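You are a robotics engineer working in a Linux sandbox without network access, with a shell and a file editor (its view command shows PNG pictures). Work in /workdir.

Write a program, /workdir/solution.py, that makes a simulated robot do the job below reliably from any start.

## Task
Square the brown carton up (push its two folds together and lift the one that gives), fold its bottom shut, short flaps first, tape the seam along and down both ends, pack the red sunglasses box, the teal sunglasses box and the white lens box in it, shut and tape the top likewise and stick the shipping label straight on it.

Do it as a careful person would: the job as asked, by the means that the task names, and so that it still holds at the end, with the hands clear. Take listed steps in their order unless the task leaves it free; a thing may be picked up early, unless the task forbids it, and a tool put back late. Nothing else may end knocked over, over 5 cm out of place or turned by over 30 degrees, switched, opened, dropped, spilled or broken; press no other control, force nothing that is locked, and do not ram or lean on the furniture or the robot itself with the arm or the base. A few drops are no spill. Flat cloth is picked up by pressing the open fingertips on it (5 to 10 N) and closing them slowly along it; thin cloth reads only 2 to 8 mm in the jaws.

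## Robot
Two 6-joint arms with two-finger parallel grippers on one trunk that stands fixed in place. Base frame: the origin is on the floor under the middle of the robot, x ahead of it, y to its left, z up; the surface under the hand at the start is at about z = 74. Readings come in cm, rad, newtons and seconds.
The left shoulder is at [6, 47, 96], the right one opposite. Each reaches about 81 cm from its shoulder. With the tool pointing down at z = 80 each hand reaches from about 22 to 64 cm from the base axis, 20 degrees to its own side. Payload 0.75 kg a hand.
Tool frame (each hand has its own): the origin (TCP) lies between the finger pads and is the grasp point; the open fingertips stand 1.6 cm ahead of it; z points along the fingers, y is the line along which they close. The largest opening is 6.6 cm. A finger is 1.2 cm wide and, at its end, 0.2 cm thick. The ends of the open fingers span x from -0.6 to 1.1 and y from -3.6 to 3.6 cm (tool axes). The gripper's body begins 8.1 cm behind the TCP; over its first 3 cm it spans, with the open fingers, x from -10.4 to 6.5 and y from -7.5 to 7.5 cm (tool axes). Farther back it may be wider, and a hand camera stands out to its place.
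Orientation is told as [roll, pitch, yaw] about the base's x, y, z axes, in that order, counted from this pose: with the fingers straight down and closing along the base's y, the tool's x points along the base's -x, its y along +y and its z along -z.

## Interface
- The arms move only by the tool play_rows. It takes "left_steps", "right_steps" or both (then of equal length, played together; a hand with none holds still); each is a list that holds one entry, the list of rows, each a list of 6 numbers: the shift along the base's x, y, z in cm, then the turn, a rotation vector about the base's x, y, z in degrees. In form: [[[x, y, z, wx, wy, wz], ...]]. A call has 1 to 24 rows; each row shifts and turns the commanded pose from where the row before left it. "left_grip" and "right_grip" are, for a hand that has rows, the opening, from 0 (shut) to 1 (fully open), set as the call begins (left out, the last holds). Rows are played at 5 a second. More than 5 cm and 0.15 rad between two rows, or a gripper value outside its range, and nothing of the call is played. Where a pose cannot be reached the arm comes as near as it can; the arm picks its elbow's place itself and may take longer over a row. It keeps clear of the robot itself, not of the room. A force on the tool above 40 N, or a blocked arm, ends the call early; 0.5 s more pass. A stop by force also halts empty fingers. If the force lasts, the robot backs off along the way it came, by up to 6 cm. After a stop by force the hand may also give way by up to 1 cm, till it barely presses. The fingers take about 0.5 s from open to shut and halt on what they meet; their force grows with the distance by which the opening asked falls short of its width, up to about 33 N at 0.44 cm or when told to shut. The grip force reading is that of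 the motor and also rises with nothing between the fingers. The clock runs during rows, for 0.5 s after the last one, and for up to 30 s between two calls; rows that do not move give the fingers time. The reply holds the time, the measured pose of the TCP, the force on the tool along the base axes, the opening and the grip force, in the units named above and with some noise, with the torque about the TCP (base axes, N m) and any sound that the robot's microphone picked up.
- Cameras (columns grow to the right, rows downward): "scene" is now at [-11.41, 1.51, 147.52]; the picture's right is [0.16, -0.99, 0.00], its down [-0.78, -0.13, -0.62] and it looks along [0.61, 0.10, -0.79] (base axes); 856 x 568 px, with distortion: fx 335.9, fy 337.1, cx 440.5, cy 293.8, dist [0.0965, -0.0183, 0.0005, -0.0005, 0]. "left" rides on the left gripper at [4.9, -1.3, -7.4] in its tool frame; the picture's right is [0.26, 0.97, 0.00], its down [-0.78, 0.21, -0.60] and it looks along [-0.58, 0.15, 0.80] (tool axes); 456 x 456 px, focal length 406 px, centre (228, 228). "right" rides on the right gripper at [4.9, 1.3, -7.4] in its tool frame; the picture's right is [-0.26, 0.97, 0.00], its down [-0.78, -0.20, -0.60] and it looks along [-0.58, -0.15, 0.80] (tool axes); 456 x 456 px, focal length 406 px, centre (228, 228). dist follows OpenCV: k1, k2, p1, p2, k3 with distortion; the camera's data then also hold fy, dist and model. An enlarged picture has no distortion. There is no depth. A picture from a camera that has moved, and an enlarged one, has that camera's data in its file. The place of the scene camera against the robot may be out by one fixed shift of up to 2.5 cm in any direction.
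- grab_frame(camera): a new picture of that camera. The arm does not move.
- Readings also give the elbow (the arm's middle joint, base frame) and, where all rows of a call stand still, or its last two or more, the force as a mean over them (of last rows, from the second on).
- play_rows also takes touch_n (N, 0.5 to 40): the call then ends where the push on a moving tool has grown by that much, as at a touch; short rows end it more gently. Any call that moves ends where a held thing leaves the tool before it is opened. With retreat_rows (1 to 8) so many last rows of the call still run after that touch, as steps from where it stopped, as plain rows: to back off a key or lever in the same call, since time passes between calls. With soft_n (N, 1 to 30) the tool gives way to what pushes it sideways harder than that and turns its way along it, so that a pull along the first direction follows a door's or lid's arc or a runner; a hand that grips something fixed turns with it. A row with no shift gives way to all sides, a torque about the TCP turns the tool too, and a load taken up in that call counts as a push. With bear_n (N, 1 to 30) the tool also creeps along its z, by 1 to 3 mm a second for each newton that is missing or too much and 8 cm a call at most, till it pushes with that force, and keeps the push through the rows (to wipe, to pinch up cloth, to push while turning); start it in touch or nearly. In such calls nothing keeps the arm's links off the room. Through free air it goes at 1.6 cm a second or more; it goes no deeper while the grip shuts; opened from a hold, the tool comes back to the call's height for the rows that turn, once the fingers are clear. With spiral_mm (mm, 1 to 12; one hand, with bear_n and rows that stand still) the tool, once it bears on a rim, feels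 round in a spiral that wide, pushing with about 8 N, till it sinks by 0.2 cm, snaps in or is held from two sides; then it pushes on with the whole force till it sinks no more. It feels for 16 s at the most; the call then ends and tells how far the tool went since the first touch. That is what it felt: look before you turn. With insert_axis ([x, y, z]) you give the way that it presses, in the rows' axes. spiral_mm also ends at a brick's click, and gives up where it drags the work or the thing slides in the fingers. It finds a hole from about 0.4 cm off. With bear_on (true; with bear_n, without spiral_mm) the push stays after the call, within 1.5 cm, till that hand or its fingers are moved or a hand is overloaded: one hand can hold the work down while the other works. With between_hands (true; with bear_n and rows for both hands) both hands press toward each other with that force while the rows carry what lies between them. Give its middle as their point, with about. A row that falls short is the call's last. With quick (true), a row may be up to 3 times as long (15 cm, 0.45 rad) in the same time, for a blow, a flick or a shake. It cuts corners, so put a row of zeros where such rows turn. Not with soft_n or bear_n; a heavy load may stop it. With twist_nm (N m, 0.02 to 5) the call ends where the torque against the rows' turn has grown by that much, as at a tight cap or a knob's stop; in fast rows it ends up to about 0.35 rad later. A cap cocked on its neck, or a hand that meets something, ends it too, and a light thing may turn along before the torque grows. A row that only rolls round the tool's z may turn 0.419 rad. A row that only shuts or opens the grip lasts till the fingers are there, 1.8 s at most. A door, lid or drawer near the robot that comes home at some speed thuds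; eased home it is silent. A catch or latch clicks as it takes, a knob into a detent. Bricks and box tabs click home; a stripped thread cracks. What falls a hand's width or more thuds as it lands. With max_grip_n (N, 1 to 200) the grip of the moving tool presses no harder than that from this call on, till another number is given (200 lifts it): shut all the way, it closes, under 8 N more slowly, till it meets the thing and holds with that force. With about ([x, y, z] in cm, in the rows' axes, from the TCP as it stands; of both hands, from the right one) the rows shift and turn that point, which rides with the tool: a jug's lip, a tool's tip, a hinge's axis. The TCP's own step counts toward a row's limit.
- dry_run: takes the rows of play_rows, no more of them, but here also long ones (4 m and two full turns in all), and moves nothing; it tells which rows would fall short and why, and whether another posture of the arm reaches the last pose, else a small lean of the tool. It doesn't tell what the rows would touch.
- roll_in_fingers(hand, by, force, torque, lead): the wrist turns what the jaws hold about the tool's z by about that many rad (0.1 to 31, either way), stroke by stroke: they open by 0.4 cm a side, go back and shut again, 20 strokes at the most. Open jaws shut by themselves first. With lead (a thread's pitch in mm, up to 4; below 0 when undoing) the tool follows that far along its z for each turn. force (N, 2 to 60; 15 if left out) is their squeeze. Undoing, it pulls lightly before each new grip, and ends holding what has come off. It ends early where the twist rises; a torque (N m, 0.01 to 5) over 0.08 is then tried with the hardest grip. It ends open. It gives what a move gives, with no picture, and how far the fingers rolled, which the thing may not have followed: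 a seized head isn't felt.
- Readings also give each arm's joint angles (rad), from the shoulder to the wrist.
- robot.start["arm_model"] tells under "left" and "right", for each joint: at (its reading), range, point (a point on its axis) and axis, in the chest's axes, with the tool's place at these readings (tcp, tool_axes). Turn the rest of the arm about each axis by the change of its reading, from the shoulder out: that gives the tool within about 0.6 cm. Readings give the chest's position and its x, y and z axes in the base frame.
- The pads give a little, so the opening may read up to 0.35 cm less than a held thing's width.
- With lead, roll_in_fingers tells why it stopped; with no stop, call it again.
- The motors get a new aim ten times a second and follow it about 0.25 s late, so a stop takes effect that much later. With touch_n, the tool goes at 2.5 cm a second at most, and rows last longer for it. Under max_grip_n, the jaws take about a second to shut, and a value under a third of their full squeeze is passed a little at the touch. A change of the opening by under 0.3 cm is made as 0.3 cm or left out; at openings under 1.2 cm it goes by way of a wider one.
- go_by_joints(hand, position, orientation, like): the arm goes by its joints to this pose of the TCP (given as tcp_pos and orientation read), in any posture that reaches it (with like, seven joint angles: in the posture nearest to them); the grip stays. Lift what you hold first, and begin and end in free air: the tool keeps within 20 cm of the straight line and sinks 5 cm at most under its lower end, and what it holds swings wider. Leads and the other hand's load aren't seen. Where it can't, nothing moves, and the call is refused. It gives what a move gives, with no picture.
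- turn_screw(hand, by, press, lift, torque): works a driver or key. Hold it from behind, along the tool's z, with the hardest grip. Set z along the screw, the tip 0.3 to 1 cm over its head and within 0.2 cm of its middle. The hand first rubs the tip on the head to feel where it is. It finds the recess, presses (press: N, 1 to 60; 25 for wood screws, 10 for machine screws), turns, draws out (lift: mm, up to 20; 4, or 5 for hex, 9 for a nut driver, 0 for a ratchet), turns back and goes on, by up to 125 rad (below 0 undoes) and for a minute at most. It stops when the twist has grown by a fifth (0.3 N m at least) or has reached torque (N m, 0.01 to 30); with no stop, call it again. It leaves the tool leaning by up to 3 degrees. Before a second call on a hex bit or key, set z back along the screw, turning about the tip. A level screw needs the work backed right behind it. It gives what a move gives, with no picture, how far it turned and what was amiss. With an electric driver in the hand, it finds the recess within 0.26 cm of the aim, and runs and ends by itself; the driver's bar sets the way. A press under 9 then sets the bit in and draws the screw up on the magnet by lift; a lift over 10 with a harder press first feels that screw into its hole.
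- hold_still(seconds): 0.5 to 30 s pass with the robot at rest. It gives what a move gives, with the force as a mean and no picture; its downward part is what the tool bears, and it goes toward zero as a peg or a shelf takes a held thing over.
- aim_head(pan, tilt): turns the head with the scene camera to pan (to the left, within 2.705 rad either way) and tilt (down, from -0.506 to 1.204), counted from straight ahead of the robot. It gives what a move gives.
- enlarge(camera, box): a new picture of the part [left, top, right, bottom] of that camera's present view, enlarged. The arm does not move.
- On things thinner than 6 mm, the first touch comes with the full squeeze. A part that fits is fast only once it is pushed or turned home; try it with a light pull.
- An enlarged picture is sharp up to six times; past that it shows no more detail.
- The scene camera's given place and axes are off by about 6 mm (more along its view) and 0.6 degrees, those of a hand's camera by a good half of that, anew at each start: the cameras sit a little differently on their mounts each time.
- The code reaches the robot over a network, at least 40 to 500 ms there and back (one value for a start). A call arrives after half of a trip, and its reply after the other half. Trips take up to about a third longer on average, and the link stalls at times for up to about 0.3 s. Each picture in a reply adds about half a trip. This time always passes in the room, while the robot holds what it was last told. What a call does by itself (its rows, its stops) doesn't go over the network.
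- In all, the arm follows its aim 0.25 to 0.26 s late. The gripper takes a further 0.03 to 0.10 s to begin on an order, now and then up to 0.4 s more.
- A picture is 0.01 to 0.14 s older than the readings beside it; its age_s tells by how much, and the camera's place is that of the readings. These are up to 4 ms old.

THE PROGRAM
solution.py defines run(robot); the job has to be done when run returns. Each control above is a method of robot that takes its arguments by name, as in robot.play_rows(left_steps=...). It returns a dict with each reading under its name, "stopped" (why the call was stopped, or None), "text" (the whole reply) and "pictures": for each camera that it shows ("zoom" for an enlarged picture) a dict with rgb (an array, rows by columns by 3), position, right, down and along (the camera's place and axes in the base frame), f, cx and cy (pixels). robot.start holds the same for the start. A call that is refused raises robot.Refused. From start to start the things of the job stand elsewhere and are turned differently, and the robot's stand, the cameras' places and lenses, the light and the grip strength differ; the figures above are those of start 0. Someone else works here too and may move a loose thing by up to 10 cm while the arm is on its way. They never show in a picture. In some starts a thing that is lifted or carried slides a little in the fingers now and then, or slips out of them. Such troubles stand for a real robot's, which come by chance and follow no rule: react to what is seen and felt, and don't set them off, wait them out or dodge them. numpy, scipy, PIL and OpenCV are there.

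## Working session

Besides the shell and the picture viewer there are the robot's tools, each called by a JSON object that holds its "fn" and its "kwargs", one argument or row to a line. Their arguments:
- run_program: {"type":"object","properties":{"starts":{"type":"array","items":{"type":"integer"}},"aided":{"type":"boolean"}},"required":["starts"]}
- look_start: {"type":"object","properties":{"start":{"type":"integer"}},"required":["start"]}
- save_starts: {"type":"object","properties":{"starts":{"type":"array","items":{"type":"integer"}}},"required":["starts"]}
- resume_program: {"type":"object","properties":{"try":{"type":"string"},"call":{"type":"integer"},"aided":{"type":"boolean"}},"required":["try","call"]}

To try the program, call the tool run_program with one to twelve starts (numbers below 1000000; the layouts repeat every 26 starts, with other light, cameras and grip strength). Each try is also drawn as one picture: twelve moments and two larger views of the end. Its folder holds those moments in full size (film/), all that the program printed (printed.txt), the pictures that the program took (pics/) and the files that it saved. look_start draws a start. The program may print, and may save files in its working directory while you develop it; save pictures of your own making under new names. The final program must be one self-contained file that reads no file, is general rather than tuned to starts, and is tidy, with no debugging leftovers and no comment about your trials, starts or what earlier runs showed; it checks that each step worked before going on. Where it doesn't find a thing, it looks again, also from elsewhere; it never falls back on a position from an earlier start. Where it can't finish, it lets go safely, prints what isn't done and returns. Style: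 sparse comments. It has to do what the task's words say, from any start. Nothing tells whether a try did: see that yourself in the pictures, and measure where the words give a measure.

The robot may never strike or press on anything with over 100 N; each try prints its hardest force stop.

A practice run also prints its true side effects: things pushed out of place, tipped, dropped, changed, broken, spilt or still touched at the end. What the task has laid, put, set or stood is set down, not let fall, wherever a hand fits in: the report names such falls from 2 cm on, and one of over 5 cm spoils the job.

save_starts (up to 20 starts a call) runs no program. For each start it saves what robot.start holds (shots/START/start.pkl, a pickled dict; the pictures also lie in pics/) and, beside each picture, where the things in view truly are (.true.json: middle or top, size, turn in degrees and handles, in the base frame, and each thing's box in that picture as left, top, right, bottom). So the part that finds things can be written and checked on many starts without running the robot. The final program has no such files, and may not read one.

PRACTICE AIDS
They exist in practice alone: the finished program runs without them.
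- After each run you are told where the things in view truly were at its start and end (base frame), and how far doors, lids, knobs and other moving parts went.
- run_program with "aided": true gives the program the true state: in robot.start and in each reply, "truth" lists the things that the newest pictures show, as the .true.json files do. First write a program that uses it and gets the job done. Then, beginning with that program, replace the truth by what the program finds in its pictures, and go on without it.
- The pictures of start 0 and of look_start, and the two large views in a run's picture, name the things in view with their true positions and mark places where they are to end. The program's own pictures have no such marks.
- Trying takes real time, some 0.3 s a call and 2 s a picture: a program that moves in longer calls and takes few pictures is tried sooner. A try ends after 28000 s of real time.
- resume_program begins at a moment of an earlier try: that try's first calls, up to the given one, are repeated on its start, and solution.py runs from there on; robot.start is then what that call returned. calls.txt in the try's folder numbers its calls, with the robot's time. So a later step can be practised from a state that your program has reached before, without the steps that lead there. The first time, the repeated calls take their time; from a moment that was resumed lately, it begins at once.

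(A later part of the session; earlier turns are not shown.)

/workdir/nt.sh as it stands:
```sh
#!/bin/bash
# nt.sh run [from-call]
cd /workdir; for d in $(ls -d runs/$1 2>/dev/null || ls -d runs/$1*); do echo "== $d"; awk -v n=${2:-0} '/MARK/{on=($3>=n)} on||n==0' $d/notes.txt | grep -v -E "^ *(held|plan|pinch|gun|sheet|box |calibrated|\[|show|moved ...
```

{"fn": "run_program", "kwargs": {
  "starts": [60,61,62,63,64,65,66,67,68,69,70,71]
}}

```text
start 60: the program ran to its end; ended at 2261 s after 1171 calls; force stops 0; side effects: none; picture: runs/108_start60/film.png
truly, at the start (base frame, cm): brown carton middle [34.6, -18.1, 74.2], turned -81.0 degrees; red sunglasses box middle [54.0, 15.4, 76.1], turned 93.0 degrees; brown carton inside top [30.2, -18.8, 82.8], turned -81.0 degrees; teal sunglasses box middle [35.2, 6.8, 76.1], turned -70.0 degrees; white lens box middle [50.8, 1.2, 76.0], turned -177.0 degrees; shipping label middle [63.0, 13.2, 81.5], turned -93.0 degrees; brown carton left wall middle [34.0, -14.6, 74.9], turned to 2.0 degrees (shut 90.0, open 0.0); brown carton left top flap middle [42.9, -13.1, 74.9], turned to 0.0 degrees (shut 90.0, open 0.0); brown carton front top flap middle [43.8, -16.5, 74.2], turned to 0.0 degrees (shut 90.0, open 0.0); brown carton left bottom flap middle [25.1, -16.0, 74.9], turned to 0.0 degrees (shut 90.0, open 0.0); brown carton front bottom flap middle [25.3, -19.6, 74.2], turned to 0.0 degrees (shut 90.0, open 0.0); brown carton back wall middle [37.3, -34.8, 75.2], turned to 178.0 degrees (shut 90.0, open 0.0); brown carton back top flap middle [46.6, -33.3, 75.2], turned to 0.0 degrees (shut 90.0, open 0.0); brown carton back bottom flap middle [28.1, -36.3, 75.2], turned to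 0.0 degrees (shut 90.0, open 0.0)
truly, at the end (base frame, cm): brown carton middle [44.7, -6.9, 79.2], turned -41.0 degrees; shipping label middle [36.1, -16.3, 84.5], turned -132.0 degrees; red tape gun middle [47.5, -63.4, 76.9], turned 16.0 degrees; brown carton back wall middle [33.2, -20.0, 79.2], turned to 90.0 degrees (shut 90.0, open 0.0); brown carton back top flap middle [36.1, -16.8, 84.3], turned to 90.2 degrees (shut 90.0, open 0.0); brown carton right top flap middle [44.9, -18.7, 83.9], turned to 89.9 degrees (shut 90.0, open 0.0)
truly, parts that move: brown carton left wall turns from 90 (shut) to 0 (open) degrees: 2 at the start, 2 to 130.9 on the way, 90 at the end; brown carton left top flap turns from 90 (shut) to 0 (open) degrees: 0 at the start, -2.6 to 124.6 on the way, 89.9 at the end; brown carton front top flap turns from 90 (shut) to 0 (open) degrees: 0 at the start, -5.4 to 90.3 on the way, 90.2 at the end; brown carton left bottom flap turns from 90 (shut) to 0 (open) degrees: 0 at the start, -15.1 to 126.9 on the way, 89.7 at the end; brown carton front bottom flap turns from 90 (shut) to 0 (open) degrees: 0 at the start, -1.6 to 90.3 on the way, 90 at the end; brown carton back wall turns from 90 (shut) to 0 (open) degrees: 178 at the start, 49.1 to 178 on the way, 90 at the end; brown carton back top flap turns from 90 (shut) to 0 (open) degrees: 0 at the start, -2.4 to 90.3 on the way, 90.2 at the end; brown carton back bottom flap turns from 90 (shut) to 0 (open) degrees: 0 at the start, -31.9 to 90.3 on the way, 90 at the end
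prepare: stopped in row 5 (left hand): the held thing left the tool; the commanded pose is now the measured one
UNDONE [] cpu 107

start 61: the program ran to its end; ended at 2244 s after 1066 calls; force stops 0; side effects: none; picture: runs/108_start61/film.png
truly, at the start (base frame, cm): red sunglasses box middle [34.0, 13.1, 76.1], turned 162.0 degrees; brown carton inside top [28.3, -13.4, 82.8], turned -91.0 degrees; teal sunglasses box middle [34.0, 27.5, 76.1], turned -138.0 degrees; white lens box middle [53.1, 3.5, 76.0], turned 58.0 degrees; shipping label middle [59.8, 19.1, 81.5], turned -89.0 degrees; brown carton left wall middle [32.8, -9.9, 74.9], turned to 2.0 degrees (shut 90.0, open 0.0); brown carton left bottom flap middle [23.8, -9.8, 74.9], turned to 0.0 degrees (shut 90.0, open 0.0); brown carton front bottom flap middle [23.4, -13.3, 74.2], turned to 0.0 degrees (shut 90.0, open 0.0); brown carton left top flap middle [41.8, -10.0, 74.9], turned to 0.0 degrees (shut 90.0, open 0.0); brown carton front top flap middle [42.2, -13.5, 74.2], turned to 0.0 degrees (shut 90.0, open 0.0); brown carton back wall middle [32.6, -30.4, 75.2], turned to 178.0 degrees (shut 90.0, open 0.0); brown carton back bottom flap middle [23.2, -30.3, 75.2], turned to 0.0 degrees (shut 90.0, open 0.0); brown carton back top flap middle [42.0, -30.5, 75.2], turned to 0.0 degrees (shut 90.0, open 0.0); label feeder middle [62.4, 19.2, 77.7], turned -89.0 degrees
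truly, at the end (base frame, cm): brown carton middle [44.3, -6.9, 79.2], turned -43.0 degrees; shipping label middle [35.6, -14.9, 84.5], turned -134.0 degrees; red tape gun middle [50.0, -49.6, 76.9], turned 15.0 degrees; brown carton back top flap middle [35.4, -16.5, 84.3], turned to 90.2 degrees (shut 90.0, open 0.0); brown carton back wall middle [32.5, -19.7, 79.2], turned to 90.6 degrees (shut 90.0, open 0.0); brown carton right top flap middle [44.1, -18.7, 83.9], turned to 89.9 degrees (shut 90.0, open 0.0)
truly, parts that move: brown carton left wall turns from 90 (shut) to 0 (open) degrees: 2 at the start, 2 to 132.2 on the way, 89.4 at the end; brown carton left bottom flap turns from 90 (shut) to 0 (open) degrees: 0 at the start, -14 to 127.6 on the way, 89.7 at the end; brown carton front bottom flap turns from 90 (shut) to 0 (open) degrees: 0 at the start, -0.2 to 90.3 on the way, 90 at the end; brown carton left top flap turns from 90 (shut) to 0 (open) degrees: 0 at the start, -2.3 to 124.6 on the way, 89.9 at the end; brown carton front top flap turns from 90 (shut) to 0 (open) degrees: 0 at the start, -3.8 to 90.3 on the way, 90.2 at the end; brown carton back wall turns from 90 (shut) to 0 (open) degrees: 178 at the start, 47.8 to 178 on the way, 90.6 at the end; brown carton back bottom flap turns from 90 (shut) to 0 (open) degrees: 0 at the start, -23.5 to 90.3 on the way, 90 at the end; brown carton back top flap turns from 90 (shut) to 0 (open) degrees: 0 at the start, -1.4 to 90.3 on the way, 90.2 at the end
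UNDONE [] cpu 96

start 62: the program ran to its end; ended at 2527 s after 1155 calls; force stops 0; side effects: none; picture: runs/108_start62/film.png
truly, at the start (base frame, cm): brown carton middle [41.5, -16.8, 74.2], turned -64.0 degrees; red sunglasses box middle [39.6, 10.4, 76.1], turned 24.0 degrees; brown carton inside top [37.5, -18.7, 82.8], turned -64.0 degrees; teal sunglasses box middle [40.3, 24.4, 76.1], turned 176.0 degrees; white lens box middle [60.5, 2.2, 76.0], turned 22.0 degrees; shipping label middle [62.9, 14.1, 81.5], turned -83.0 degrees; brown carton left bottom flap middle [31.9, -17.5, 74.9], turned to 0.0 degrees (shut 90.0, open 0.0); brown carton front bottom flap middle [33.1, -20.9, 74.2], turned to 0.0 degrees (shut 90.0, open 0.0); brown carton left wall middle [40.0, -13.6, 74.9], turned to 2.0 degrees (shut 90.0, open 0.0); brown carton back bottom flap middle [40.5, -36.2, 75.2], turned to 0.0 degrees (shut 90.0, open 0.0); brown carton back wall middle [48.9, -32.1, 75.2], turned to 178.0 degrees (shut 90.0, open 0.0); brown carton left top flap middle [48.1, -9.7, 74.9], turned to 0.0 degrees (shut 90.0, open 0.0); brown carton front top flap middle [50.0, -12.7, 74.2], turned to 0.0 degrees (shut 90.0, open 0.0); brown carton back top flap middle [57.4, -28.0, 75.2], turned to 0.0 degrees (shut 90.0, open 0.0); label feeder middle [65.5, 14.4, 77.7], turned -83.0 degrees
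truly, at the end (base frame, cm): brown carton middle [44.6, 5.9, 79.2], turned -61.0 degrees; red sunglasses box middle [38.7, 7.0, 76.8], turned -59.0 degrees; brown carton inside top [37.1, 1.6, 74.8], turned -61.0 degrees; teal sunglasses box middle [30.9, 2.4, 76.8], turned 123.0 degrees; white lens box middle [45.6, 17.9, 76.0], turned 59.0 degrees; shipping label middle [62.9, 14.1, 81.5], turned -83.0 degrees; red tape gun middle [50.3, -54.9, 76.9], turned 15.0 degrees; brown carton left top flap middle [31.1, 12.1, 88.2], turned to 0.9 degrees (shut 90.0, open 0.0)
truly, parts that move: brown carton left bottom flap turns from 90 (shut) to 0 (open) degrees: 0 at the start, -14.5 to 126 on the way, 89.7 at the end; brown carton front bottom flap turns from 90 (shut) to 0 (open) degrees: 0 at the start, -1.5 to 90.3 on the way, 90 at the end; brown carton left wall turns from 90 (shut) to 0 (open) degrees: 2 at the start, 2 to 126.3 on the way, 89.6 at the end; brown carton back bottom flap turns from 90 (shut) to 0 (open) degrees: 0 at the start, -12.4 to 90.3 on the way, 90 at the end; brown carton back wall turns from 90 (shut) to 0 (open) degrees: 178 at the start, 53.7 to 178 on the way, 90.4 at the end; brown carton left top flap turns from 90 (shut) to 0 (open) degrees: 0 at the start, -3.2 to 10.7 on the way, 0.9 at the end; brown carton front top flap turns from 90 (shut) to 0 (open) degrees: 0 at the start, -5.7 to 3.3 on the way, -0.1 at the end; brown carton back top flap turns from 90 (shut) to 0 (open) degrees: 0 at the start, -0.8 to 5.9 on the way, 0.2 at the end
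UNDONE ["pack the boxes (it doesn't come right)", 'fold the top shut', 'tape the top', 'put the tape gun back', 'stick the label on'] cpu 109

start 63: the program ran to its end; ended at 2234 s after 1119 calls; force stops 0; side effects: none; picture: runs/108_start63/film.png
truly, at the start (base frame, cm): brown carton middle [52.0, -16.3, 74.2], turned -96.0 degrees; red sunglasses box middle [36.3, 0.8, 76.1], turned 5.0 degrees; brown carton inside top [47.6, -15.8, 82.8], turned -96.0 degrees; teal sunglasses box middle [33.9, 21.5, 76.1], turned 29.0 degrees; white lens box middle [53.4, 3.0, 76.0], turned -3.0 degrees; shipping label middle [60.9, 14.0, 81.5], turned -90.0 degrees; brown carton left bottom flap middle [43.4, -11.9, 74.9], turned to 0.0 degrees (shut 90.0, open 0.0); brown carton front bottom flap middle [42.7, -15.3, 74.2], turned to 0.0 degrees (shut 90.0, open 0.0); brown carton back bottom flap middle [40.9, -32.2, 75.2], turned to 0.0 degrees (shut 90.0, open 0.0); brown carton left wall middle [52.4, -12.8, 74.9], turned to 2.0 degrees (shut 90.0, open 0.0); brown carton right bottom flap middle [40.9, -35.8, 74.5], turned to -0.0 degrees (shut 90.0, open 0.0); label feeder middle [63.5, 14.0, 77.7], turned -90.0 degrees; brown carton back wall middle [50.2, -33.2, 75.2], turned to 178.0 degrees (shut 90.0, open 0.0); brown carton left top flap middle [61.3, -13.8, 74.9], turned to 0.0 degrees (shut 90.0, open 0.0); brown carton front top flap middle [61.4, -17.3, 74.2], turned to 0.0 degrees (shut 90.0, open 0.0)
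truly, at the end (base frame, cm): brown carton middle [43.6, -8.0, 79.2], turned -41.0 degrees; shipping label middle [37.0, -16.9, 84.5], turned -131.0 degrees; red tape gun middle [47.5, -56.9, 76.9], turned 9.0 degrees; brown carton back top flap middle [35.2, -18.0, 84.3], turned to 90.1 degrees (shut 90.0, open 0.0); brown carton back wall middle [32.4, -21.2, 79.2], turned to 90.7 degrees (shut 90.0, open 0.0); brown carton right top flap middle [43.9, -19.8, 83.9], turned to 89.9 degrees (shut 90.0, open 0.0)
truly, parts that move: brown carton left bottom flap turns from 90 (shut) to 0 (open) degrees: 0 at the start, -14.5 to 127.3 on the way, 89.7 at the end; brown carton front bottom flap turns from 90 (shut) to 0 (open) degrees: 0 at the start, -0.7 to 90.3 on the way, 90 at the end; brown carton back bottom flap turns from 90 (shut) to 0 (open) degrees: 0 at the start, -14 to 90.3 on the way, 90 at the end; brown carton left wall turns from 90 (shut) to 0 (open) degrees: 2 at the start, 2 to 131.2 on the way, 89.3 at the end; brown carton right bottom flap turns from 90 (shut) to 0 (open) degrees: -0 at the start, -5.8 to 132.9 on the way, 89.7 at the end; brown carton back wall turns from 90 (shut) to 0 (open) degrees: 178 at the start, 48.8 to 178 on the way, 90.7 at the end; brown carton left top flap turns from 90 (shut) to 0 (open) degrees: 0 at the start, -2.4 to 124.4 on the way, 89.9 at the end; brown carton front top flap turns from 90 (shut) to 0 (open) degrees: 0 at the start, -6.3 to 90.3 on the way, 90.2 at the end
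UNDONE [] cpu 98

start 64: the program ran to its end; ended at 439 s after 306 calls; force stops 0; side effects: none; picture: runs/108_start64/film.png
truly, at the start (base frame, cm): brown carton middle [43.0, -26.6, 74.2], turned -78.0 degrees; red sunglasses box middle [52.6, -5.2, 76.1], turned 14.0 degrees; brown carton inside top [38.6, -27.5, 82.8], turned -78.0 degrees; teal sunglasses box middle [33.4, 7.8, 76.1], turned -60.0 degrees; white lens box middle [45.9, 10.3, 76.0], turned 35.0 degrees; shipping label middle [62.6, 12.6, 81.5], turned -87.0 degrees; brown carton left bottom flap middle [33.4, -25.0, 74.9], turned to 0.0 degrees (shut 90.0, open 0.0); brown carton left wall middle [42.2, -23.1, 74.9], turned to 2.0 degrees (shut 90.0, open 0.0); brown carton front bottom flap middle [33.8, -28.5, 74.2], turned to 0.0 degrees (shut 90.0, open 0.0); brown carton left top flap middle [51.0, -21.3, 74.9], turned to 0.0 degrees (shut 90.0, open 0.0); brown carton front top flap middle [52.1, -24.6, 74.2], turned to 0.0 degrees (shut 90.0, open 0.0); brown carton back bottom flap middle [37.3, -45.2, 75.2], turned to 0.0 degrees (shut 90.0, open 0.0); brown carton back wall middle [46.5, -43.2, 75.2], turned to 178.0 degrees (shut 90.0, open 0.0); brown carton back top flap middle [55.7, -41.2, 75.2], turned to 0.0 degrees (shut 90.0, open 0.0); label feeder middle [65.2, 12.8, 77.7], turned -87.0 degrees
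truly, at the end (base frame, cm): brown carton middle [43.0, -26.6, 74.2], turned -78.0 degrees; red sunglasses box middle [31.0, 12.2, 76.1], turned 88.0 degrees; brown carton inside top [38.6, -27.5, 82.8], turned -78.0 degrees; teal sunglasses box middle [34.5, 26.3, 76.1], turned 1.0 degrees; white lens box middle [50.3, 26.2, 76.0], turned 1.0 degrees; shipping label middle [62.6, 12.6, 81.5], turned -87.0 degrees; brown carton back bottom flap middle [37.3, -45.2, 75.2], turned to 0.0 degrees (shut 90.0, open 0.0); brown carton back wall middle [46.5, -43.2, 75.2], turned to 178.0 degrees (shut 90.0, open 0.0); brown carton front bottom flap middle [33.8, -28.5, 74.2], turned to 0.0 degrees (shut 90.0, open 0.0); brown carton left bottom flap middle [33.4, -25.0, 74.9], turned to 0.0 degrees (shut 90.0, open 0.0); red tape gun middle [53.4, -61.2, 76.9], turned -13.0 degrees; brown carton back top flap middle [55.7, -41.2, 75.2], turned to 0.0 degrees (shut 90.0, open 0.0)
truly, parts that move: brown carton left bottom flap turns from 90 (shut) to 0 (open) degrees: 0 at the start, 0 to 0 on the way, 0 at the end; brown carton left wall turns from 90 (shut) to 0 (open) degrees: 2 at the start, 2 to 2 on the way, 2 at the end; brown carton front bottom flap turns from 90 (shut) to 0 (open) degrees: 0 at the start, 0 to 0 on the way, 0 at the end; brown carton left top flap turns from 90 (shut) to 0 (open) degrees: 0 at the start, 0 to 0 on the way, 0 at the end; brown carton front top flap turns from 90 (shut) to 0 (open) degrees: 0 at the start, 0 to 0 on the way, 0 at the end; brown carton back bottom flap turns from 90 (shut) to 0 (open) degrees: 0 at the start, 0 to 0 on the way, 0 at the end; brown carton back wall turns from 90 (shut) to 0 (open) degrees: 178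 at the start, 178 to 178 on the way, 178 at the end; brown carton back top flap turns from 90 (shut) to 0 (open) degrees: 0 at the start, 0 to 0 on the way, 0 at the end
prepare: the white box isn't where it was
prepare: no room for the red box
prepare: no room for the red box
prepare: no room for the red box
prepare: no room for the red box
prepare: no room for the red box
prepare: no room for the red box
UNDONE ['make room for the work (no room for the red box)', 'square the carton up', 'fold the bottom shut', 'tape the bottom', 'put the tape gun back', 'turn the carton over', 'pack the boxes', 'fold the top shut', 'tape the top', 'stick the label on'] cpu 66

start 65: the program ran to its end; ended at 2184 s after 1130 calls; force stops 0; side effects: none; picture: runs/108_start65/film.png
truly, at the start (base frame, cm): brown carton middle [38.5, -19.9, 74.2], turned -85.0 degrees; red sunglasses box middle [39.8, -3.1, 76.1], turned 0.0 degrees; brown carton inside top [34.0, -20.3, 82.8], turned -85.0 degrees; teal sunglasses box middle [44.4, 14.4, 76.1], turned 98.0 degrees; white lens box middle [32.5, 6.3, 76.0], turned -103.0 degrees; shipping label middle [56.5, 7.5, 81.5], turned -54.0 degrees; brown carton back wall middle [39.9, -36.8, 75.2], turned to 178.0 degrees (shut 90.0, open 0.0); brown carton back bottom flap middle [30.6, -37.6, 75.2], turned to 0.0 degrees (shut 90.0, open 0.0); brown carton back top flap middle [49.3, -36.0, 75.2], turned to 0.0 degrees (shut 90.0, open 0.0); brown carton left wall middle [38.2, -16.4, 74.9], turned to 2.0 degrees (shut 90.0, open 0.0); brown carton front bottom flap middle [29.1, -20.7, 74.2], turned to 0.0 degrees (shut 90.0, open 0.0); brown carton front top flap middle [47.8, -19.1, 74.2], turned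 to 0.0 degrees (shut 90.0, open 0.0); brown carton left bottom flap middle [29.2, -17.2, 74.9], turned to 0.0 degrees (shut 90.0, open 0.0); brown carton left top flap middle [47.1, -15.6, 74.9], turned to 0.0 degrees (shut 90.0, open 0.0); label feeder middle [58.6, 9.1, 77.7], turned -54.0 degrees; carton leaflet middle [73.5, -28.1, 87.3], turned -98.0 degrees
truly, at the end (base frame, cm): brown carton middle [41.7, -7.0, 79.2], turned -35.0 degrees; teal sunglasses box middle [30.8, -15.9, 76.8], turned 147.0 degrees; shipping label middle [33.5, -16.0, 84.5], turned -127.0 degrees; red tape gun middle [40.1, -66.9, 76.9], turned -6.0 degrees; brown carton back top flap middle [34.3, -17.8, 84.3], turned to 89.9 degrees (shut 90.0, open 0.0); brown carton back wall middle [31.9, -21.3, 79.2], turned to 90.5 degrees (shut 90.0, open 0.0); brown carton right top flap middle [43.2, -18.6, 83.9], turned to 89.9 degrees (shut 90.0, open 0.0)
truly, parts that move: brown carton back wall turns from 90 (shut) to 0 (open) degrees: 178 at the start, 46.7 to 178 on the way, 90.5 at the end; brown carton back bottom flap turns from 90 (shut) to 0 (open) degrees: 0 at the start, -7.9 to 90.3 on the way, 90 at the end; brown carton back top flap turns from 90 (shut) to 0 (open) degrees: 0 at the start, -2.5 to 90.3 on the way, 89.9 at the end; brown carton left wall turns from 90 (shut) to 0 (open) degrees: 2 at the start, 2 to 133.3 on the way, 89.5 at the end; brown carton front bottom flap turns from 90 (shut) to 0 (open) degrees: 0 at the start, 0 to 90.3 on the way, 90 at the end; brown carton front top flap turns from 90 (shut) to 0 (open) degrees: 0 at the start, -3.8 to 90.3 on the way, 90.2 at the end; brown carton left bottom flap turns from 90 (shut) to 0 (open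) degrees: 0 at the start, -14 to 126.3 on the way, 89.7 at the end; brown carton left top flap turns from 90 (shut) to 0 (open) degrees: 0 at the start, -3.2 to 124.6 on the way, 89.9 at the end
prepare: stopped in row 4 (left hand): the held thing left the tool; the commanded pose is now the measured one
prepare: stopped in row 4 (left hand): the held thing left the tool; the commanded pose is now the measured one
fill: the red box isn't where it was
UNDONE [] cpu 105

start 66: the program ran to its end; ended at 2698 s after 1409 calls; force stops 0; side effects: parcel left top is still touched; parcel back top is still touched; picture: runs/108_start66/film.png
truly, at the start (base frame, cm): brown carton middle [49.2, -7.9, 74.2], turned -86.0 degrees; red sunglasses box middle [40.9, 12.4, 76.1], turned -17.0 degrees; brown carton inside top [44.7, -8.2, 82.8], turned -86.0 degrees; teal sunglasses box middle [56.2, 28.2, 76.1], turned -22.0 degrees; white lens box middle [38.5, 26.2, 76.0], turned -139.0 degrees; shipping label middle [70.1, 21.3, 81.5], turned -95.0 degrees; brown carton left bottom flap middle [39.9, -5.1, 74.9], turned to 0.0 degrees (shut 90.0, open 0.0); brown carton front bottom flap middle [39.8, -8.6, 74.2], turned to 0.0 degrees (shut 90.0, open 0.0); brown carton left wall middle [48.9, -4.4, 74.9], turned to 2.0 degrees (shut 90.0, open 0.0); brown carton back bottom flap middle [41.1, -25.6, 75.2], turned to 0.0 degrees (shut 90.0, open 0.0); brown carton left top flap middle [57.9, -3.7, 74.9], turned to 0.0 degrees (shut 90.0, open 0.0); label feeder middle [72.7, 21.1, 77.7], turned -95.0 degrees; brown carton front top flap middle [58.5, -7.2, 74.2], turned to 0.0 degrees (shut 90.0, open 0.0); brown carton back wall middle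 [50.5, -24.8, 75.2], turned to 178.0 degrees (shut 90.0, open 0.0)
truly, at the end (base frame, cm): brown carton middle [20.8, 49.9, 92.4], turned 78.0 degrees; red sunglasses box middle [24.5, 46.8, 94.1], turned 69.0 degrees; teal sunglasses box middle [33.4, 47.7, 96.2], turned 82.0 degrees; white lens box middle [31.0, 53.6, 85.9], turned 79.0 degrees; shipping label middle [70.1, 21.3, 81.5], turned -95.0 degrees; brown carton left top flap middle [27.2, 50.5, 103.2], turned to 87.8 degrees (shut 90.0, open 0.0); brown carton left wall middle [27.7, 44.1, 104.2], turned to 89.4 degrees (shut 90.0, open 0.0); brown carton back top flap middle [33.1, 58.4, 99.8], turned to 42.0 degrees (shut 90.0, open 0.0); brown carton front top flap middle [22.4, 56.7, 97.2], turned to 50.6 degrees (shut 90.0, open 0.0); brown carton left bottom flap middle [29.2, 42.6, 98.1], turned to 89.7 degrees (shut 90.0, open 0.0); brown carton back wall middle [37.6, 51.9, 96.0], turned to 90.6 degrees (shut 90.0, open 0.0); brown carton back bottom flap middle [34.5, 47.2, 92.4], turned to 89.8 degrees (shut 90.0, open 0.0); brown carton front bottom flap middle [26.0, 46.2, 90.6], turned to 89.8 degrees (shut 90.0, open 0.0); brown carton right top flap middle [29.2, 59.3, 90.3], turned to 87.2 degrees (shut 90.0, open 0.0); brown carton right bottom flap middle [31.2, 51.5, 85.3], turned to 89.7 degrees (shut 90.0, open 0.0); brown carton right wall middle [30.7, 57.7, 84.2], turned to 89.4 degrees (shut 90.0, open 0.0)
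truly, parts that move: brown carton left bottom flap turns from 90 (shut) to 0 (open) degrees: 0 at the start, -14.8 to 126.4 on the way, 89.7 at the end; brown carton front bottom flap turns from 90 (shut) to 0 (open) degrees: 0 at the start, -1.7 to 90.3 on the way, 89.8 at the end; brown carton left wall turns from 90 (shut) to 0 (open) degrees: 2 at the start, 2 to 130.5 on the way, 89.4 at the end; brown carton back bottom flap turns from 90 (shut) to 0 (open) degrees: 0 at the start, -14.8 to 90.3 on the way, 89.8 at the end; brown carton left top flap turns from 90 (shut) to 0 (open) degrees: 0 at the start, -7.2 to 124.6 on the way, 87.8 at the end; brown carton front top flap turns from 90 (shut) to 0 (open) degrees: 0 at the start, -6.1 to 90.3 on the way, 50.6 at the end; brown carton back wall turns from 90 (shut) to 0 (open) degrees: 178 at the start, 49.5 to 178 on the way, 90.6 at the end; brown carton back top flap turns from 90 (shut) to 0 (open) degrees: 0 at the start, -2.7 to 90.3 on the way, 42 at the end
tape: the arms find no way to work together there
tape: the arms find no way to work together there
tape: the arms find no way to work together there
tape: the arms find no way to work together there
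tape: the arms find no way to work together there
tape: the arms find no way to work together there
tape: the arms find no way to work together there
UNDONE ['tape the top (the arms find no way to work together there)', 'put the tape gun back', 'stick the label on'] cpu 126

start 67: the program ran to its end; ended at 2343 s after 1100 calls; force stops 0; side effects: none; picture: runs/108_start67/film.png
truly, at the start (base frame, cm): red sunglasses box middle [33.4, 19.5, 76.1], turned -2.0 degrees; brown carton inside top [35.4, -1.0, 82.8], turned -90.0 degrees; teal sunglasses box middle [35.8, 29.2, 76.1], turned 3.0 degrees; white lens box middle [46.1, 19.8, 76.0], turned 89.0 degrees; shipping label middle [55.9, 29.0, 81.5], turned -90.0 degrees; brown carton front bottom flap middle [30.5, -1.0, 74.2], turned to 0.0 degrees (shut 90.0, open 0.0); brown carton left bottom flap middle [30.9, 2.5, 74.9], turned to 0.0 degrees (shut 90.0, open 0.0); brown carton back bottom flap middle [30.5, -18.0, 75.2], turned to 0.0 degrees (shut 90.0, open 0.0); brown carton left wall middle [39.9, 2.5, 74.9], turned to 2.0 degrees (shut 90.0, open 0.0); brown carton back wall middle [39.9, -18.0, 75.2], turned to 178.0 degrees (shut 90.0, open 0.0); brown carton left top flap middle [48.9, 2.5, 74.9], turned to 0.0 degrees (shut 90.0, open 0.0); brown carton front top flap middle [49.3, -1.0, 74.2], turned to 0.0 degrees (shut 90.0, open 0.0); brown carton back top flap middle [49.3, -18.0, 75.2], turned to 0.0 degrees (shut 90.0, open 0.0); label feeder middle [58.5, 29.0, 77.7], turned -90.0 degrees
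truly, at the end (base frame, cm): brown carton middle [43.7, -5.7, 79.2], turned -41.0 degrees; shipping label middle [34.7, -14.9, 84.5], turned -130.0 degrees; red tape gun middle [42.2, -41.9, 76.9], turned 21.0 degrees; brown carton back top flap middle [35.1, -15.6, 84.3], turned to 90.1 degrees (shut 90.0, open 0.0); brown carton back wall middle [32.3, -18.8, 79.2], turned to 90.5 degrees (shut 90.0, open 0.0); brown carton right top flap middle [43.8, -17.5, 83.9], turned to 89.9 degrees (shut 90.0, open 0.0)
truly, parts that move: brown carton front bottom flap turns from 90 (shut) to 0 (open) degrees: 0 at the start, 0 to 90.3 on the way, 90 at the end; brown carton left bottom flap turns from 90 (shut) to 0 (open) degrees: 0 at the start, -15.9 to 126.9 on the way, 89.7 at the end; brown carton back bottom flap turns from 90 (shut) to 0 (open) degrees: 0 at the start, -14 to 90.3 on the way, 90 at the end; brown carton left wall turns from 90 (shut) to 0 (open) degrees: 2 at the start, 2 to 131.6 on the way, 89.5 at the end; brown carton back wall turns from 90 (shut) to 0 (open) degrees: 178 at the start, 48.4 to 178 on the way, 90.5 at the end; brown carton left top flap turns from 90 (shut) to 0 (open) degrees: 0 at the start, -3.4 to 124.6 on the way, 89.9 at the end; brown carton front top flap turns from 90 (shut) to 0 (open) degrees: 0 at the start, -3.2 to 90.3 on the way, 90.2 at the end; brown carton back top flap turns from 90 (shut) to 0 (open) degrees: 0 at the start, -0.4 to 90.3 on the way, 90.1 at the end
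UNDONE [] cpu 111

start 68: the program ran to its end; ended at 2362 s after 1179 calls; force stops 0; side effects: none; picture: runs/108_start68/film.png
truly, at the start (base frame, cm): brown carton middle [39.9, -26.0, 74.2], turned -90.0 degrees; red sunglasses box middle [35.2, -4.5, 76.1], turned 25.0 degrees; brown carton inside top [35.4, -26.0, 82.8], turned -90.0 degrees; teal sunglasses box middle [33.2, 14.0, 76.1], turned -87.0 degrees; white lens box middle [60.0, -8.6, 76.0], turned 116.0 degrees; shipping label middle [55.9, 4.0, 81.5], turned -90.0 degrees; brown carton back wall middle [39.9, -43.0, 75.2], turned to 178.0 degrees (shut 90.0, open 0.0); brown carton back bottom flap middle [30.5, -43.0, 75.2], turned to 0.0 degrees (shut 90.0, open 0.0); brown carton back top flap middle [49.3, -43.0, 75.2], turned to 0.0 degrees (shut 90.0, open 0.0); brown carton left wall middle [39.9, -22.5, 74.9], turned to 2.0 degrees (shut 90.0, open 0.0); brown carton front bottom flap middle [30.5, -26.0, 74.2], turned to 0.0 degrees (shut 90.0, open 0.0); brown carton front top flap middle [49.3, -26.0, 74.2], turned to 0.0 degrees (shut 90.0, open 0.0); brown carton left bottom flap middle [30.9, -22.5, 74.9], turned to 0.0 degrees (shut 90.0, open 0.0); brown carton left top flap middle [48.9, -22.5, 74.9], turned to 0.0 degrees (shut 90.0, open 0.0); label feeder middle [58.5, 4.0, 77.7], turned -90.0 degrees; red tape gun middle [42.3, -67.1, 76.9], turned 10.0 degrees
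truly, at the end (base frame, cm): brown carton middle [43.8, -9.7, 79.2], turned -47.0 degrees; shipping label middle [34.1, -18.4, 84.5], turned -139.0 degrees; red tape gun middle [43.2, -66.3, 76.9], turned 8.0 degrees; brown carton back top flap middle [34.4, -18.7, 84.3], turned to 90.2 degrees (shut 90.0, open 0.0); brown carton back wall middle [31.3, -21.7, 79.2], turned to 90.6 degrees (shut 90.0, open 0.0); brown carton right top flap middle [42.9, -21.4, 83.9], turned to 89.9 degrees (shut 90.0, open 0.0); brown carton right wall middle [45.9, -24.6, 79.2], turned to 89.4 degrees (shut 90.0, open 0.0)
truly, parts that move: brown carton back wall turns from 90 (shut) to 0 (open) degrees: 178 at the start, 49.2 to 178 on the way, 90.6 at the end; brown carton back bottom flap turns from 90 (shut) to 0 (open) degrees: 0 at the start, -18.6 to 90.3 on the way, 90 at the end; brown carton back top flap turns from 90 (shut) to 0 (open) degrees: 0 at the start, -2.6 to 90.3 on the way, 90.2 at the end; brown carton left wall turns from 90 (shut) to 0 (open) degrees: 2 at the start, 2 to 130.8 on the way, 89.4 at the end; brown carton front bottom flap turns from 90 (shut) to 0 (open) degrees: 0 at the start, -1.4 to 90.3 on the way, 90 at the end; brown carton front top flap turns from 90 (shut) to 0 (open) degrees: 0 at the start, -3.9 to 90.3 on the way, 90.2 at the end; brown carton left bottom flap turns from 90 (shut) to 0 (open) degrees: 0 at the start, -15.8 to 127.4 on the way, 89.7 at the end; brown carton left top flap turns from 90 (shut) to 0 (open) degrees: 0 at the start, -3.1 to 124.4 on the way, 89.9 at the end
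prepare: the red box isn't where it was
UNDONE [] cpu 117

start 69: the program ran to its end; ended at 2252 s after 1134 calls; force stops 0; side effects: none; picture: runs/108_start69/film.png
truly, at the start (base frame, cm): red sunglasses box middle [36.3, 14.0, 76.1], turned -19.0 degrees; brown carton inside top [35.5, -4.6, 82.8], turned -99.0 degrees; teal sunglasses box middle [38.4, 29.5, 76.1], turned -28.0 degrees; white lens box middle [58.6, 8.5, 76.0], turned -96.0 degrees; shipping label middle [53.4, 27.5, 81.5], turned -79.0 degrees; brown carton left bottom flap middle [31.6, -0.4, 74.9], turned to 0.0 degrees (shut 90.0, open 0.0); brown carton front bottom flap middle [30.7, -3.8, 74.2], turned to 0.0 degrees (shut 90.0, open 0.0); brown carton left wall middle [40.5, -1.8, 74.9], turned to 2.0 degrees (shut 90.0, open 0.0); brown carton back bottom flap middle [28.0, -20.6, 75.2], turned to 0.0 degrees (shut 90.0, open 0.0); brown carton back wall middle [37.3, -22.0, 75.2], turned to 178.0 degrees (shut 90.0, open 0.0); brown carton left top flap middle [49.4, -3.2, 74.9], turned to 0.0 degrees (shut 90.0, open 0.0); brown carton front top flap middle [49.2, -6.7, 74.2], turned to 0.0 degrees (shut 90.0, open 0.0); brown carton back top flap middle [46.6, -23.5, 75.2], turned to 0.0 degrees (shut 90.0, open 0.0); label feeder middle [56.0, 28.0, 77.7], turned -79.0 degrees
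truly, at the end (base frame, cm): brown carton middle [42.7, -7.5, 79.2], turned -39.0 degrees; shipping label middle [34.1, -17.3, 84.5], turned -129.0 degrees; red tape gun middle [52.3, -44.7, 76.9], turned 19.0 degrees; brown carton back top flap middle [34.6, -17.7, 84.3], turned to 90.1 degrees (shut 90.0, open 0.0); brown carton back wall middle [31.9, -21.1, 79.2], turned to 90.6 degrees (shut 90.0, open 0.0); brown carton right top flap middle [43.4, -19.2, 83.9], turned to 89.9 degrees (shut 90.0, open 0.0)
truly, parts that move: brown carton left bottom flap turns from 90 (shut) to 0 (open) degrees: 0 at the start, -14.7 to 127.3 on the way, 89.7 at the end; brown carton front bottom flap turns from 90 (shut) to 0 (open) degrees: 0 at the start, -1.5 to 90.3 on the way, 90 at the end; brown carton left wall turns from 90 (shut) to 0 (open) degrees: 2 at the start, 2 to 129.1 on the way, 89.4 at the end; brown carton back bottom flap turns from 90 (shut) to 0 (open) degrees: 0 at the start, -12.9 to 90.3 on the way, 90 at the end; brown carton back wall turns from 90 (shut) to 0 (open) degrees: 178 at the start, 50.9 to 178 on the way, 90.6 at the end; brown carton left top flap turns from 90 (shut) to 0 (open) degrees: 0 at the start, -4.1 to 124.6 on the way, 89.9 at the end; brown carton front top flap turns from 90 (shut) to 0 (open) degrees: 0 at the start, -5.4 to 90.3 on the way, 90.2 at the end; brown carton back top flap turns from 90 (shut) to 0 (open) degrees: 0 at the start, -2.3 to 90.3 on the way, 90.1 at the end
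UNDONE [] cpu 106

start 70: the program ran to its end; ended at 2642 s after 1265 calls; force stops 0; side effects: none; picture: runs/108_start70/film.png
truly, at the start (base frame, cm): brown carton middle [47.3, -7.0, 74.2], turned -85.0 degrees; red sunglasses box middle [43.3, 16.5, 76.1], turned -25.0 degrees; brown carton inside top [42.9, -7.4, 82.8], turned -85.0 degrees; teal sunglasses box middle [38.1, 29.9, 76.1], turned -2.0 degrees; white lens box middle [59.2, 15.9, 76.0], turned -102.0 degrees; shipping label middle [58.2, 35.2, 81.5], turned -52.0 degrees; brown carton left bottom flap middle [38.1, -4.2, 74.9], turned to 0.0 degrees (shut 90.0, open 0.0); brown carton front bottom flap middle [38.0, -7.8, 74.2], turned to 0.0 degrees (shut 90.0, open 0.0); brown carton left wall middle [47.1, -3.5, 74.9], turned to 2.0 degrees (shut 90.0, open 0.0); brown carton back bottom flap middle [39.3, -24.7, 75.2], turned to 0.0 degrees (shut 90.0, open 0.0); brown carton back wall middle [48.7, -24.0, 75.2], turned to 178.0 degrees (shut 90.0, open 0.0); label feeder middle [60.2, 36.8, 77.7], turned -52.0 degrees; brown carton right bottom flap middle [40.0, -28.2, 74.5], turned to -0.0 degrees (shut 90.0, open 0.0); brown carton left top flap middle [56.0, -2.8, 74.9], turned to 0.0 degrees (shut 90.0, open 0.0); brown carton front top flap middle [56.7, -6.3, 74.2], turned to 0.0 degrees (shut 90.0, open 0.0); brown carton back top flap middle [58.0, -23.2, 75.2], turned to 0.0 degrees (shut 90.0, open 0.0)
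truly, at the end (base frame, cm): brown carton middle [42.3, -7.7, 79.2], turned -36.0 degrees; teal sunglasses box middle [31.1, -17.0, 76.8], turned -33.0 degrees; shipping label middle [34.4, -18.2, 84.5], turned -125.0 degrees; red tape gun middle [47.5, -43.6, 76.9], turned 24.0 degrees; brown carton back top flap middle [34.8, -18.4, 84.3], turned to 90.0 degrees (shut 90.0, open 0.0); brown carton back wall middle [32.3, -21.9, 79.2], turned to 90.5 degrees (shut 90.0, open 0.0); brown carton right top flap middle [43.6, -19.4, 83.9], turned to 89.9 degrees (shut 90.0, open 0.0)
truly, parts that move: brown carton left bottom flap turns from 90 (shut) to 0 (open) degrees: 0 at the start, -14.5 to 126.8 on the way, 89.7 at the end; brown carton front bottom flap turns from 90 (shut) to 0 (open) degrees: 0 at the start, -0.7 to 90.3 on the way, 90 at the end; brown carton left wall turns from 90 (shut) to 0 (open) degrees: 2 at the start, 2 to 131.6 on the way, 89.5 at the end; brown carton back bottom flap turns from 90 (shut) to 0 (open) degrees: 0 at the start, -13.6 to 90.3 on the way, 90 at the end; brown carton back wall turns from 90 (shut) to 0 (open) degrees: 178 at the start, 48.4 to 178 on the way, 90.5 at the end; brown carton right bottom flap turns from 90 (shut) to 0 (open) degrees: -0 at the start, -4.6 to 132.9 on the way, 89.7 at the end; brown carton left top flap turns from 90 (shut) to 0 (open) degrees: 0 at the start, -3.9 to 124.6 on the way, 89.9 at the end; brown carton front top flap turns from 90 (shut) to 0 (open) degrees: 0 at the start, -5.9 to 90.3 on the way, 90.2 at the end
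UNDONE [] cpu 134

start 71: the program ran to its end; ended at 2659 s after 1381 calls; force stops 0; side effects: none; picture: runs/108_start71/film.png
truly, at the start (base frame, cm): brown carton middle [36.4, -13.6, 74.2], turned -73.0 degrees; red sunglasses box middle [36.2, 12.4, 76.1], turned -2.0 degrees; brown carton inside top [32.2, -15.0, 82.8], turned -73.0 degrees; teal sunglasses box middle [35.3, 30.5, 76.1], turned 33.0 degrees; white lens box middle [54.2, 7.5, 76.0], turned 90.0 degrees; shipping label middle [50.6, 27.0, 81.5], turned -67.0 degrees; brown carton left bottom flap middle [26.8, -12.9, 74.9], turned to 0.0 degrees (shut 90.0, open 0.0); brown carton left wall middle [35.4, -10.3, 74.9], turned to 2.0 degrees (shut 90.0, open 0.0); brown carton front bottom flap middle [27.5, -16.4, 74.2], turned to 0.0 degrees (shut 90.0, open 0.0); brown carton left top flap middle [44.0, -7.7, 74.9], turned to 0.0 degrees (shut 90.0, open 0.0); brown carton front top flap middle [45.4, -10.9, 74.2], turned to 0.0 degrees (shut 90.0, open 0.0); brown carton back wall middle [41.4, -29.9, 75.2], turned to 178.0 degrees (shut 90.0, open 0.0); brown carton back bottom flap middle [32.4, -32.6, 75.2], turned to 0.0 degrees (shut 90.0, open 0.0); brown carton back top flap middle [50.4, -27.2, 75.2], turned to 0.0 degrees (shut 90.0, open 0.0); label feeder middle [52.9, 28.1, 77.7], turned -67.0 degrees
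truly, at the end (base frame, cm): brown carton middle [42.8, -10.1, 79.2], turned -43.0 degrees; shipping label middle [34.7, -18.7, 84.5], turned -131.0 degrees; brown carton back top flap middle [34.0, -19.7, 84.3], turned to 90.0 degrees (shut 90.0, open 0.0); brown carton back wall middle [31.0, -22.8, 79.2], turned to 90.4 degrees (shut 90.0, open 0.0); brown carton right top flap middle [42.7, -21.9, 83.9], turned to 89.9 degrees (shut 90.0, open 0.0); red tape gun middle [54.0, -54.5, 76.9], turned 26.0 degrees; brown carton right wall middle [45.8, -24.8, 79.2], turned to 89.6 degrees (shut 90.0, open 0.0)
truly, parts that move: brown carton left bottom flap turns from 90 (shut) to 0 (open) degrees: 0 at the start, -13.9 to 125.9 on the way, 89.7 at the end; brown carton left wall turns from 90 (shut) to 0 (open) degrees: 2 at the start, 2 to 131.4 on the way, 89.6 at the end; brown carton front bottom flap turns from 90 (shut) to 0 (open) degrees: 0 at the start, -0.2 to 90.3 on the way, 90 at the end; brown carton left top flap turns from 90 (shut) to 0 (open) degrees: 0 at the start, -2.4 to 124.8 on the way, 89.9 at the end; brown carton front top flap turns from 90 (shut) to 0 (open) degrees: 0 at the start, -5.5 to 90.3 on the way, 90.2 at the end; brown carton back wall turns from 90 (shut) to 0 (open) degrees: 178 at the start, 48.6 to 178 on the way, 90.4 at the end; brown carton back bottom flap turns from 90 (shut) to 0 (open) degrees: 0 at the start, -18.2 to 90.3 on the way, 90 at the end; brown carton back top flap turns from 90 (shut) to 0 (open) degrees: 0 at the start, -3.1 to 90.3 on the way, 90 at the end
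tape: the seam runs out of reach
fill: the white box isn't where it was
fill: the white box isn't where it was
UNDONE [] cpu 127
```

```bash
cd /workdir; W=150 ./nt.sh 108_start64 | head -60; sed -n 180,325p src/50_job.py
```

```text
== runs/108_start64
@77 LOOK 81 lies [43.6 -26.4 -78.3 2 0 0 0 0] | truth None None {}
 table left [39.19 16.62 74.46]
 table right [39.2 -67.31 74.45]
@103 LOOK 106 lies [43.4 -26.5 -78.3 2 0 0 0 0] | truth None None {}
 park white left [0 0 -1] [30.25 26.5 76] 0
 TROUBLE 122 the white box isn't where it was
@127 LOOK 130 lies [43.5 -27 -78 2 0 0 0 0] | truth None None {}
 park teal left [0 0 -1] [34.75 26.5 76.1] 0
 gap teal 5.28
@154 LOOK 157 lies [43.3 -26.3 -77.9 2 0 0 0 0] | truth None None {}
 park white left [0 0 -1] [49.75 26.5 76] 0
 gap white 4.9
@181 LOOK 184 lies [43.3 -26.4 -77.6 2 0 0 0 0] | truth None None {}
 park red right [0.34 -0 -0.94] [30.25 11.5 76.1] 90
 gap red 5.28
@212 LOOK 215 lies [43.4 -26.4 -77.7 2 0 0 0 0] | truth None None {}
 TROUBLE 223 no room for the red box
@227 LOOK 230 lies [43.3 -26.3 -78 2 0 0 0 0] | truth None None {}
 TROUBLE 238 no room for the red box
@242 LOOK 245 lies [43.3 -26.4 -77.6 2 0 0 0 0] | truth None None {}
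 TROUBLE 253 no room for the red box
@257 LOOK 260 lies [43.4 -26.5 -78.2 2 0 0 0 0] | truth None None {}
 TROUBLE 268 no room for the red box
@272 LOOK 275 lies [43.4 -26.5 -77.9 2 0 0 0 0] | truth None None {}
 TROUBLE 283 no room for the red box
@287 LOOK 290 lies [43.4 -26.5 -78.3 2 0 0 0 0] | truth None None {}
 TROUBLE 298 no room for the red box
    def set_down(self, side, pose):
        """Lowers what the hand holds until it is borne, and lets go."""
        rig = self.rig
        rig.move({side: shifted(pose, 1.8 * EZ)}, speed=5)
        rig.touch(side, (pose[0][2] - 1.5 - rig.pose(side)[0][2]) * EZ)
        note("set down", rig.pose(side)[0] - pose[0])
        rig.grip(side, OPEN)
        rig.load[side] = NO_LOAD

    def handy(self, name, item, room=1.2, place=None):
        """Whether the left hand could take a box from there with the carton standing ready for it."""
        blocks = self.around(name, "carton") + (place or self.packing_place).blocks()
        return any(merit("left", [item.held(grasp, 7), item.held(grasp)], blocks, OPEN, floor=room) > room
                   for grasp in (tip(-0.2 * EZ, leaning(flip, lean)) for flip in (0, 180) for lean in ((40, 30) if name == "white" else (0,))))

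    def give_way(self, name, keep_clear):
        """Chooses a place for packing that suits a box which can't be moved, and tells whether there is one."""
        for room, place in product((1.2, 0.6, None), self.packing_places()):
            free = all(distance(self.items[other].outline(), footprint(place)).min() > -0.7 for other in keep_clear)
            if free and (room is None or self.handy(name, self.items[name], room, place)):
                self.packing_place = place
                return True
        return False

    def spare_places(self, name, zones, reach):
        """Free places on the table for a box, the best first."""
        item, found = self.items[name], []
        others = [b for n, i in self.items.items() if n != name for b in i.blocks()] + self.carton.blocks()
        for x, y, yaw in product(np.arange(self.near + 2, 60, 1.5), np.arange(self.edge - 2.5, -6, -1.5), range(0, 180, 15)):
            spot = Item((x, y), yaw, item.size)
            rim, far = spot.outline(), norm(spot.centre[:2] - SHOULDER["left"][:2])
            if far < reach and rim[:, 0].min() > max(self.near, 22) and rim[:, 1].max() < self.edge and all(distance(rim, b).min() > 0 for b in zones):
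                room = min(distance(rim, b).min() for b in others)
                found += [(max(0, far - 50) / 6 - min(room, 3.5) - rim[:, 1].min() / 8 + rim[:, 0].max() / 30, spot)] * int(room > 1.6)
        return sorted(found, key=lambda s: s[0])

    def park(self, name, zones):
        """Moves a box out of the zones, to where the left hand can take it from above; failing that, nearer to that hand."""
        item, blocks, rig = self.items[name], self.around(name), self.rig
        holds = []
        for side, (cost, grasp) in product(SIDES, item.grasps(skew=True)):
            m = merit(side, [item.held(grasp, 7), item.held(grasp)], blocks, OPEN, floor=0)
            holds += [(cost - min(m, 1.2) + 0.5 * (side == "right"), side, grasp)] * int(m > 0)
        holds.sort(key=lambda h: h[0])
        best, far = None, norm(item.centre[:2] - SHOULDER["left"][:2])
        for final in (True, False) if holds else ():
            for cost, spot in self.spare_places(name, zones * final, 57 if final else min(66, far - 5))[::3]:
                if best is not None and cost + holds[0][0] > best[0] or final and not self.handy(name, spot):
                    continue
                for (more, side, grasp), half in product(holds[:10] + holds[10::6], (0, 180)):
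                    goal = Item(spot.centre, spot.yaw + half, item.size)
                    total = cost + more + abs(wrap(goal.yaw - item.yaw)) / 300
                    if (best is None or total < best[0]) and merit(side, [goal.held(grasp, 7), goal.held(grasp)], blocks, OPEN, floor=0.5) > 0.5:
                        best = total, side, grasp, goal
            if best:
                break
        else:
            raise NoPlan("no room for the %s box" % name)
        _, side, grasp, goal = best
        note("park", name, side, grasp[1][:, 2] @ item.axes.T @ item.axes, goal.centre, goal.yaw)
        self.take(name, side, grasp)
        self.enter(side, [goal.held(grasp, 7), goal.held(grasp)])
        self.set_down(side, goal.held(grasp))
        rig.nudge(side, 8 * EZ)
        self.items[name] = goal
        self.parked |= {name} if final else set()
        self.rest(side)

    def pack(self, name, lane):
        """Lays a long box beside a long wall (lane 1 or -1) at the left end, or the short one (lane 0) at the right end.

        The hand only fits the middle of the carton, so the long boxes go in tilted."""
        K, rig, item = self.carton, self.rig, self.items[name]
        a = K.a * (1 if K.a[1] < 0 else -1)
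        way, side = (-a, lane * np.cross(EZ, a)) if lane else (a, np.cross(EZ, a))
        tilt, half = 21 * abs(lane), item.size / 2
        floor = level(K.middle, TABLE + 2 * K.BOARD + half[2] * cos(tilt) + half[1] * sin(tilt)) + 10.9 * sin(tilt) * side
        far, low = K.LONG - half[0], 1.5 if lane else 5.5
        stations = [(2 if lane else 0, 20.5), (far - 2, low), (far + 0.5, low), (far + 0.5, 0)]
        inner = K.blocks() + [block(level(K.middle - 4 * a, TABLE), K.axes, (16, 17, 10))] * (lane == 0)
        options = []
        for (cost, grasp), flip in product(item.grasps(), (0, 180)):
            A = turn(np.cross(side, EZ), tilt) @ turn(EZ, azimuth(a) + flip)
            inside = [(floor + d * way + z * EZ + A @ grasp[0], A @ grasp[1]) for d, z in stations]
            room = min(clearance(arm_balls("left", *pose, OPEN), inner) for pose in between([shifted(pose, -0.5 * way) for pose in inside]))
            if room > -0.8 and merit("left", [item.held(grasp, 7), item.held(grasp)], self.around(name), OPEN, floor=0.3) > 0.3:
                options.append((cost / 2 - 3 * min(room, 0.8), inside, grasp))
        path, grasp = self.plan("left", options, self.around(name, "carton"), OPEN)
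        self.take(name, "left", grasp)
        self.enter("left", path)
        self.lowered.add(name)
        rig.move({"left": path[1]}, speed=6)
        rig.settle("left", path[1][0])
        rig.nudge("left", 2.5 * way, speed=3)
        self.eye.show("inside")
        for dodge in (0, 1.2, -2.4):
            if dodge:
                rig.nudge("left", 2 * EZ + dodge * side)
            down = path[3][0][2] - 1.5 - rig.pose("left")[0][2]
            rig.touch("left", down * EZ + 0.8 * way)
            note("set down", (rig.pose("left")[0] - path[3][0]) @ np.c_[way, side, EZ])
            if rig.pose("left")[0][2] < path[3][0][2] + 1.3:
                break
        rig.grip("left", OPEN)
        rig.load["left"] = NO_LOAD
        rig.move({"left": [shifted(rig.aim["left"], 6 * EZ), shifted(path[0], 1 * EZ)]}, speed=8)

    # ------------------------------------------------------------ the flat carton

    def flat_spot(self):
        """The nearest place for the flat carton from which it can be opened and taken up."""
        K, fixed, spots = self.carton, self.around("carton", *BOXES), []
        hands = np.array([(x, y, 1) for x in (-31, -27, -23, 23, 26, 28) for y in (-5.5, -2.5, 0.5)])
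        for dx, dy, twist in product(range(-8, 17, 2), range(-4, 17, 2), range(-10, 36, 5)):
            way = [Item(K.middle + t * vec(dx, dy, 0), K.yaw + t * twist, FLAT) for t in (0.5, 1)]
            goal, moved = way[1], np.hypot(dx, dy) + abs(twist) / 4
            swept, grasps = np.vstack([w.outline() for w in way]), goal.centre + hands @ goal.axes.T
            room, elbowroom = (min(distance(points, b).min() for b in fixed) for points in (swept, grasps))
            lacks = vec(np.interp(goal.yaw, [-105, -65], [49.5, 40]) - goal.centre[0], norm(level(goal.at(-20.5, -2.5, 0) - SHOULDER["left"], 0)) - 69,
                        1 - elbowroom, (abs(goal.yaw + 82) - 25) / 4)
            cost = np.maximum(lacks, 0).sum() * 3
            if moved:
                cost += 1.5 + moved / 8 + np.clip(lacks + 2, 0, 2).sum() / 2 + 3 * max(0, 2 - room) + 6 * (room < 0.5)
            spots.append((cost, moved > 0, goal))
        return min(spots, key=lambda s: s[0])[1:]

    def work_zones(self):
        W = self.station(TABLE)
        return [block(W.middle + EY, W.axes, (31, 27, 20)), footprint(self.packing_place)]

    def make_room(self, goal):
        K = self.carton
        zones = [goal.block(2), block(goal.at(-27, -2.5, 0), goal.axes, (14, 15, 20))]
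        if norm(level(goal.centre - K.middle, 0)) > 1:
            zones.append(Item((K.middle + goal.centre) / 2, (K.yaw + goal.yaw) / 2, FLAT).block(2))
        zones += self.work_zones()
        for name in sorted(BOXES, key=lambda n: -self.items[n].centre[1]):
            item = self.items[name]
            hinders = min(distance(item.outline(), b).min() for b in zones) < -0.7
            if hinders or name not in self.parked and not self.handy(name, item, 0.6):
                try:
                    self.park(name, zones)
                    return True
                except NoPlan:
                    if min(distance(item.outline(), b).min() for b in zones[:-1]) < -0.7 or hinders and not self.give_way(name, [name]):
                        raise
```

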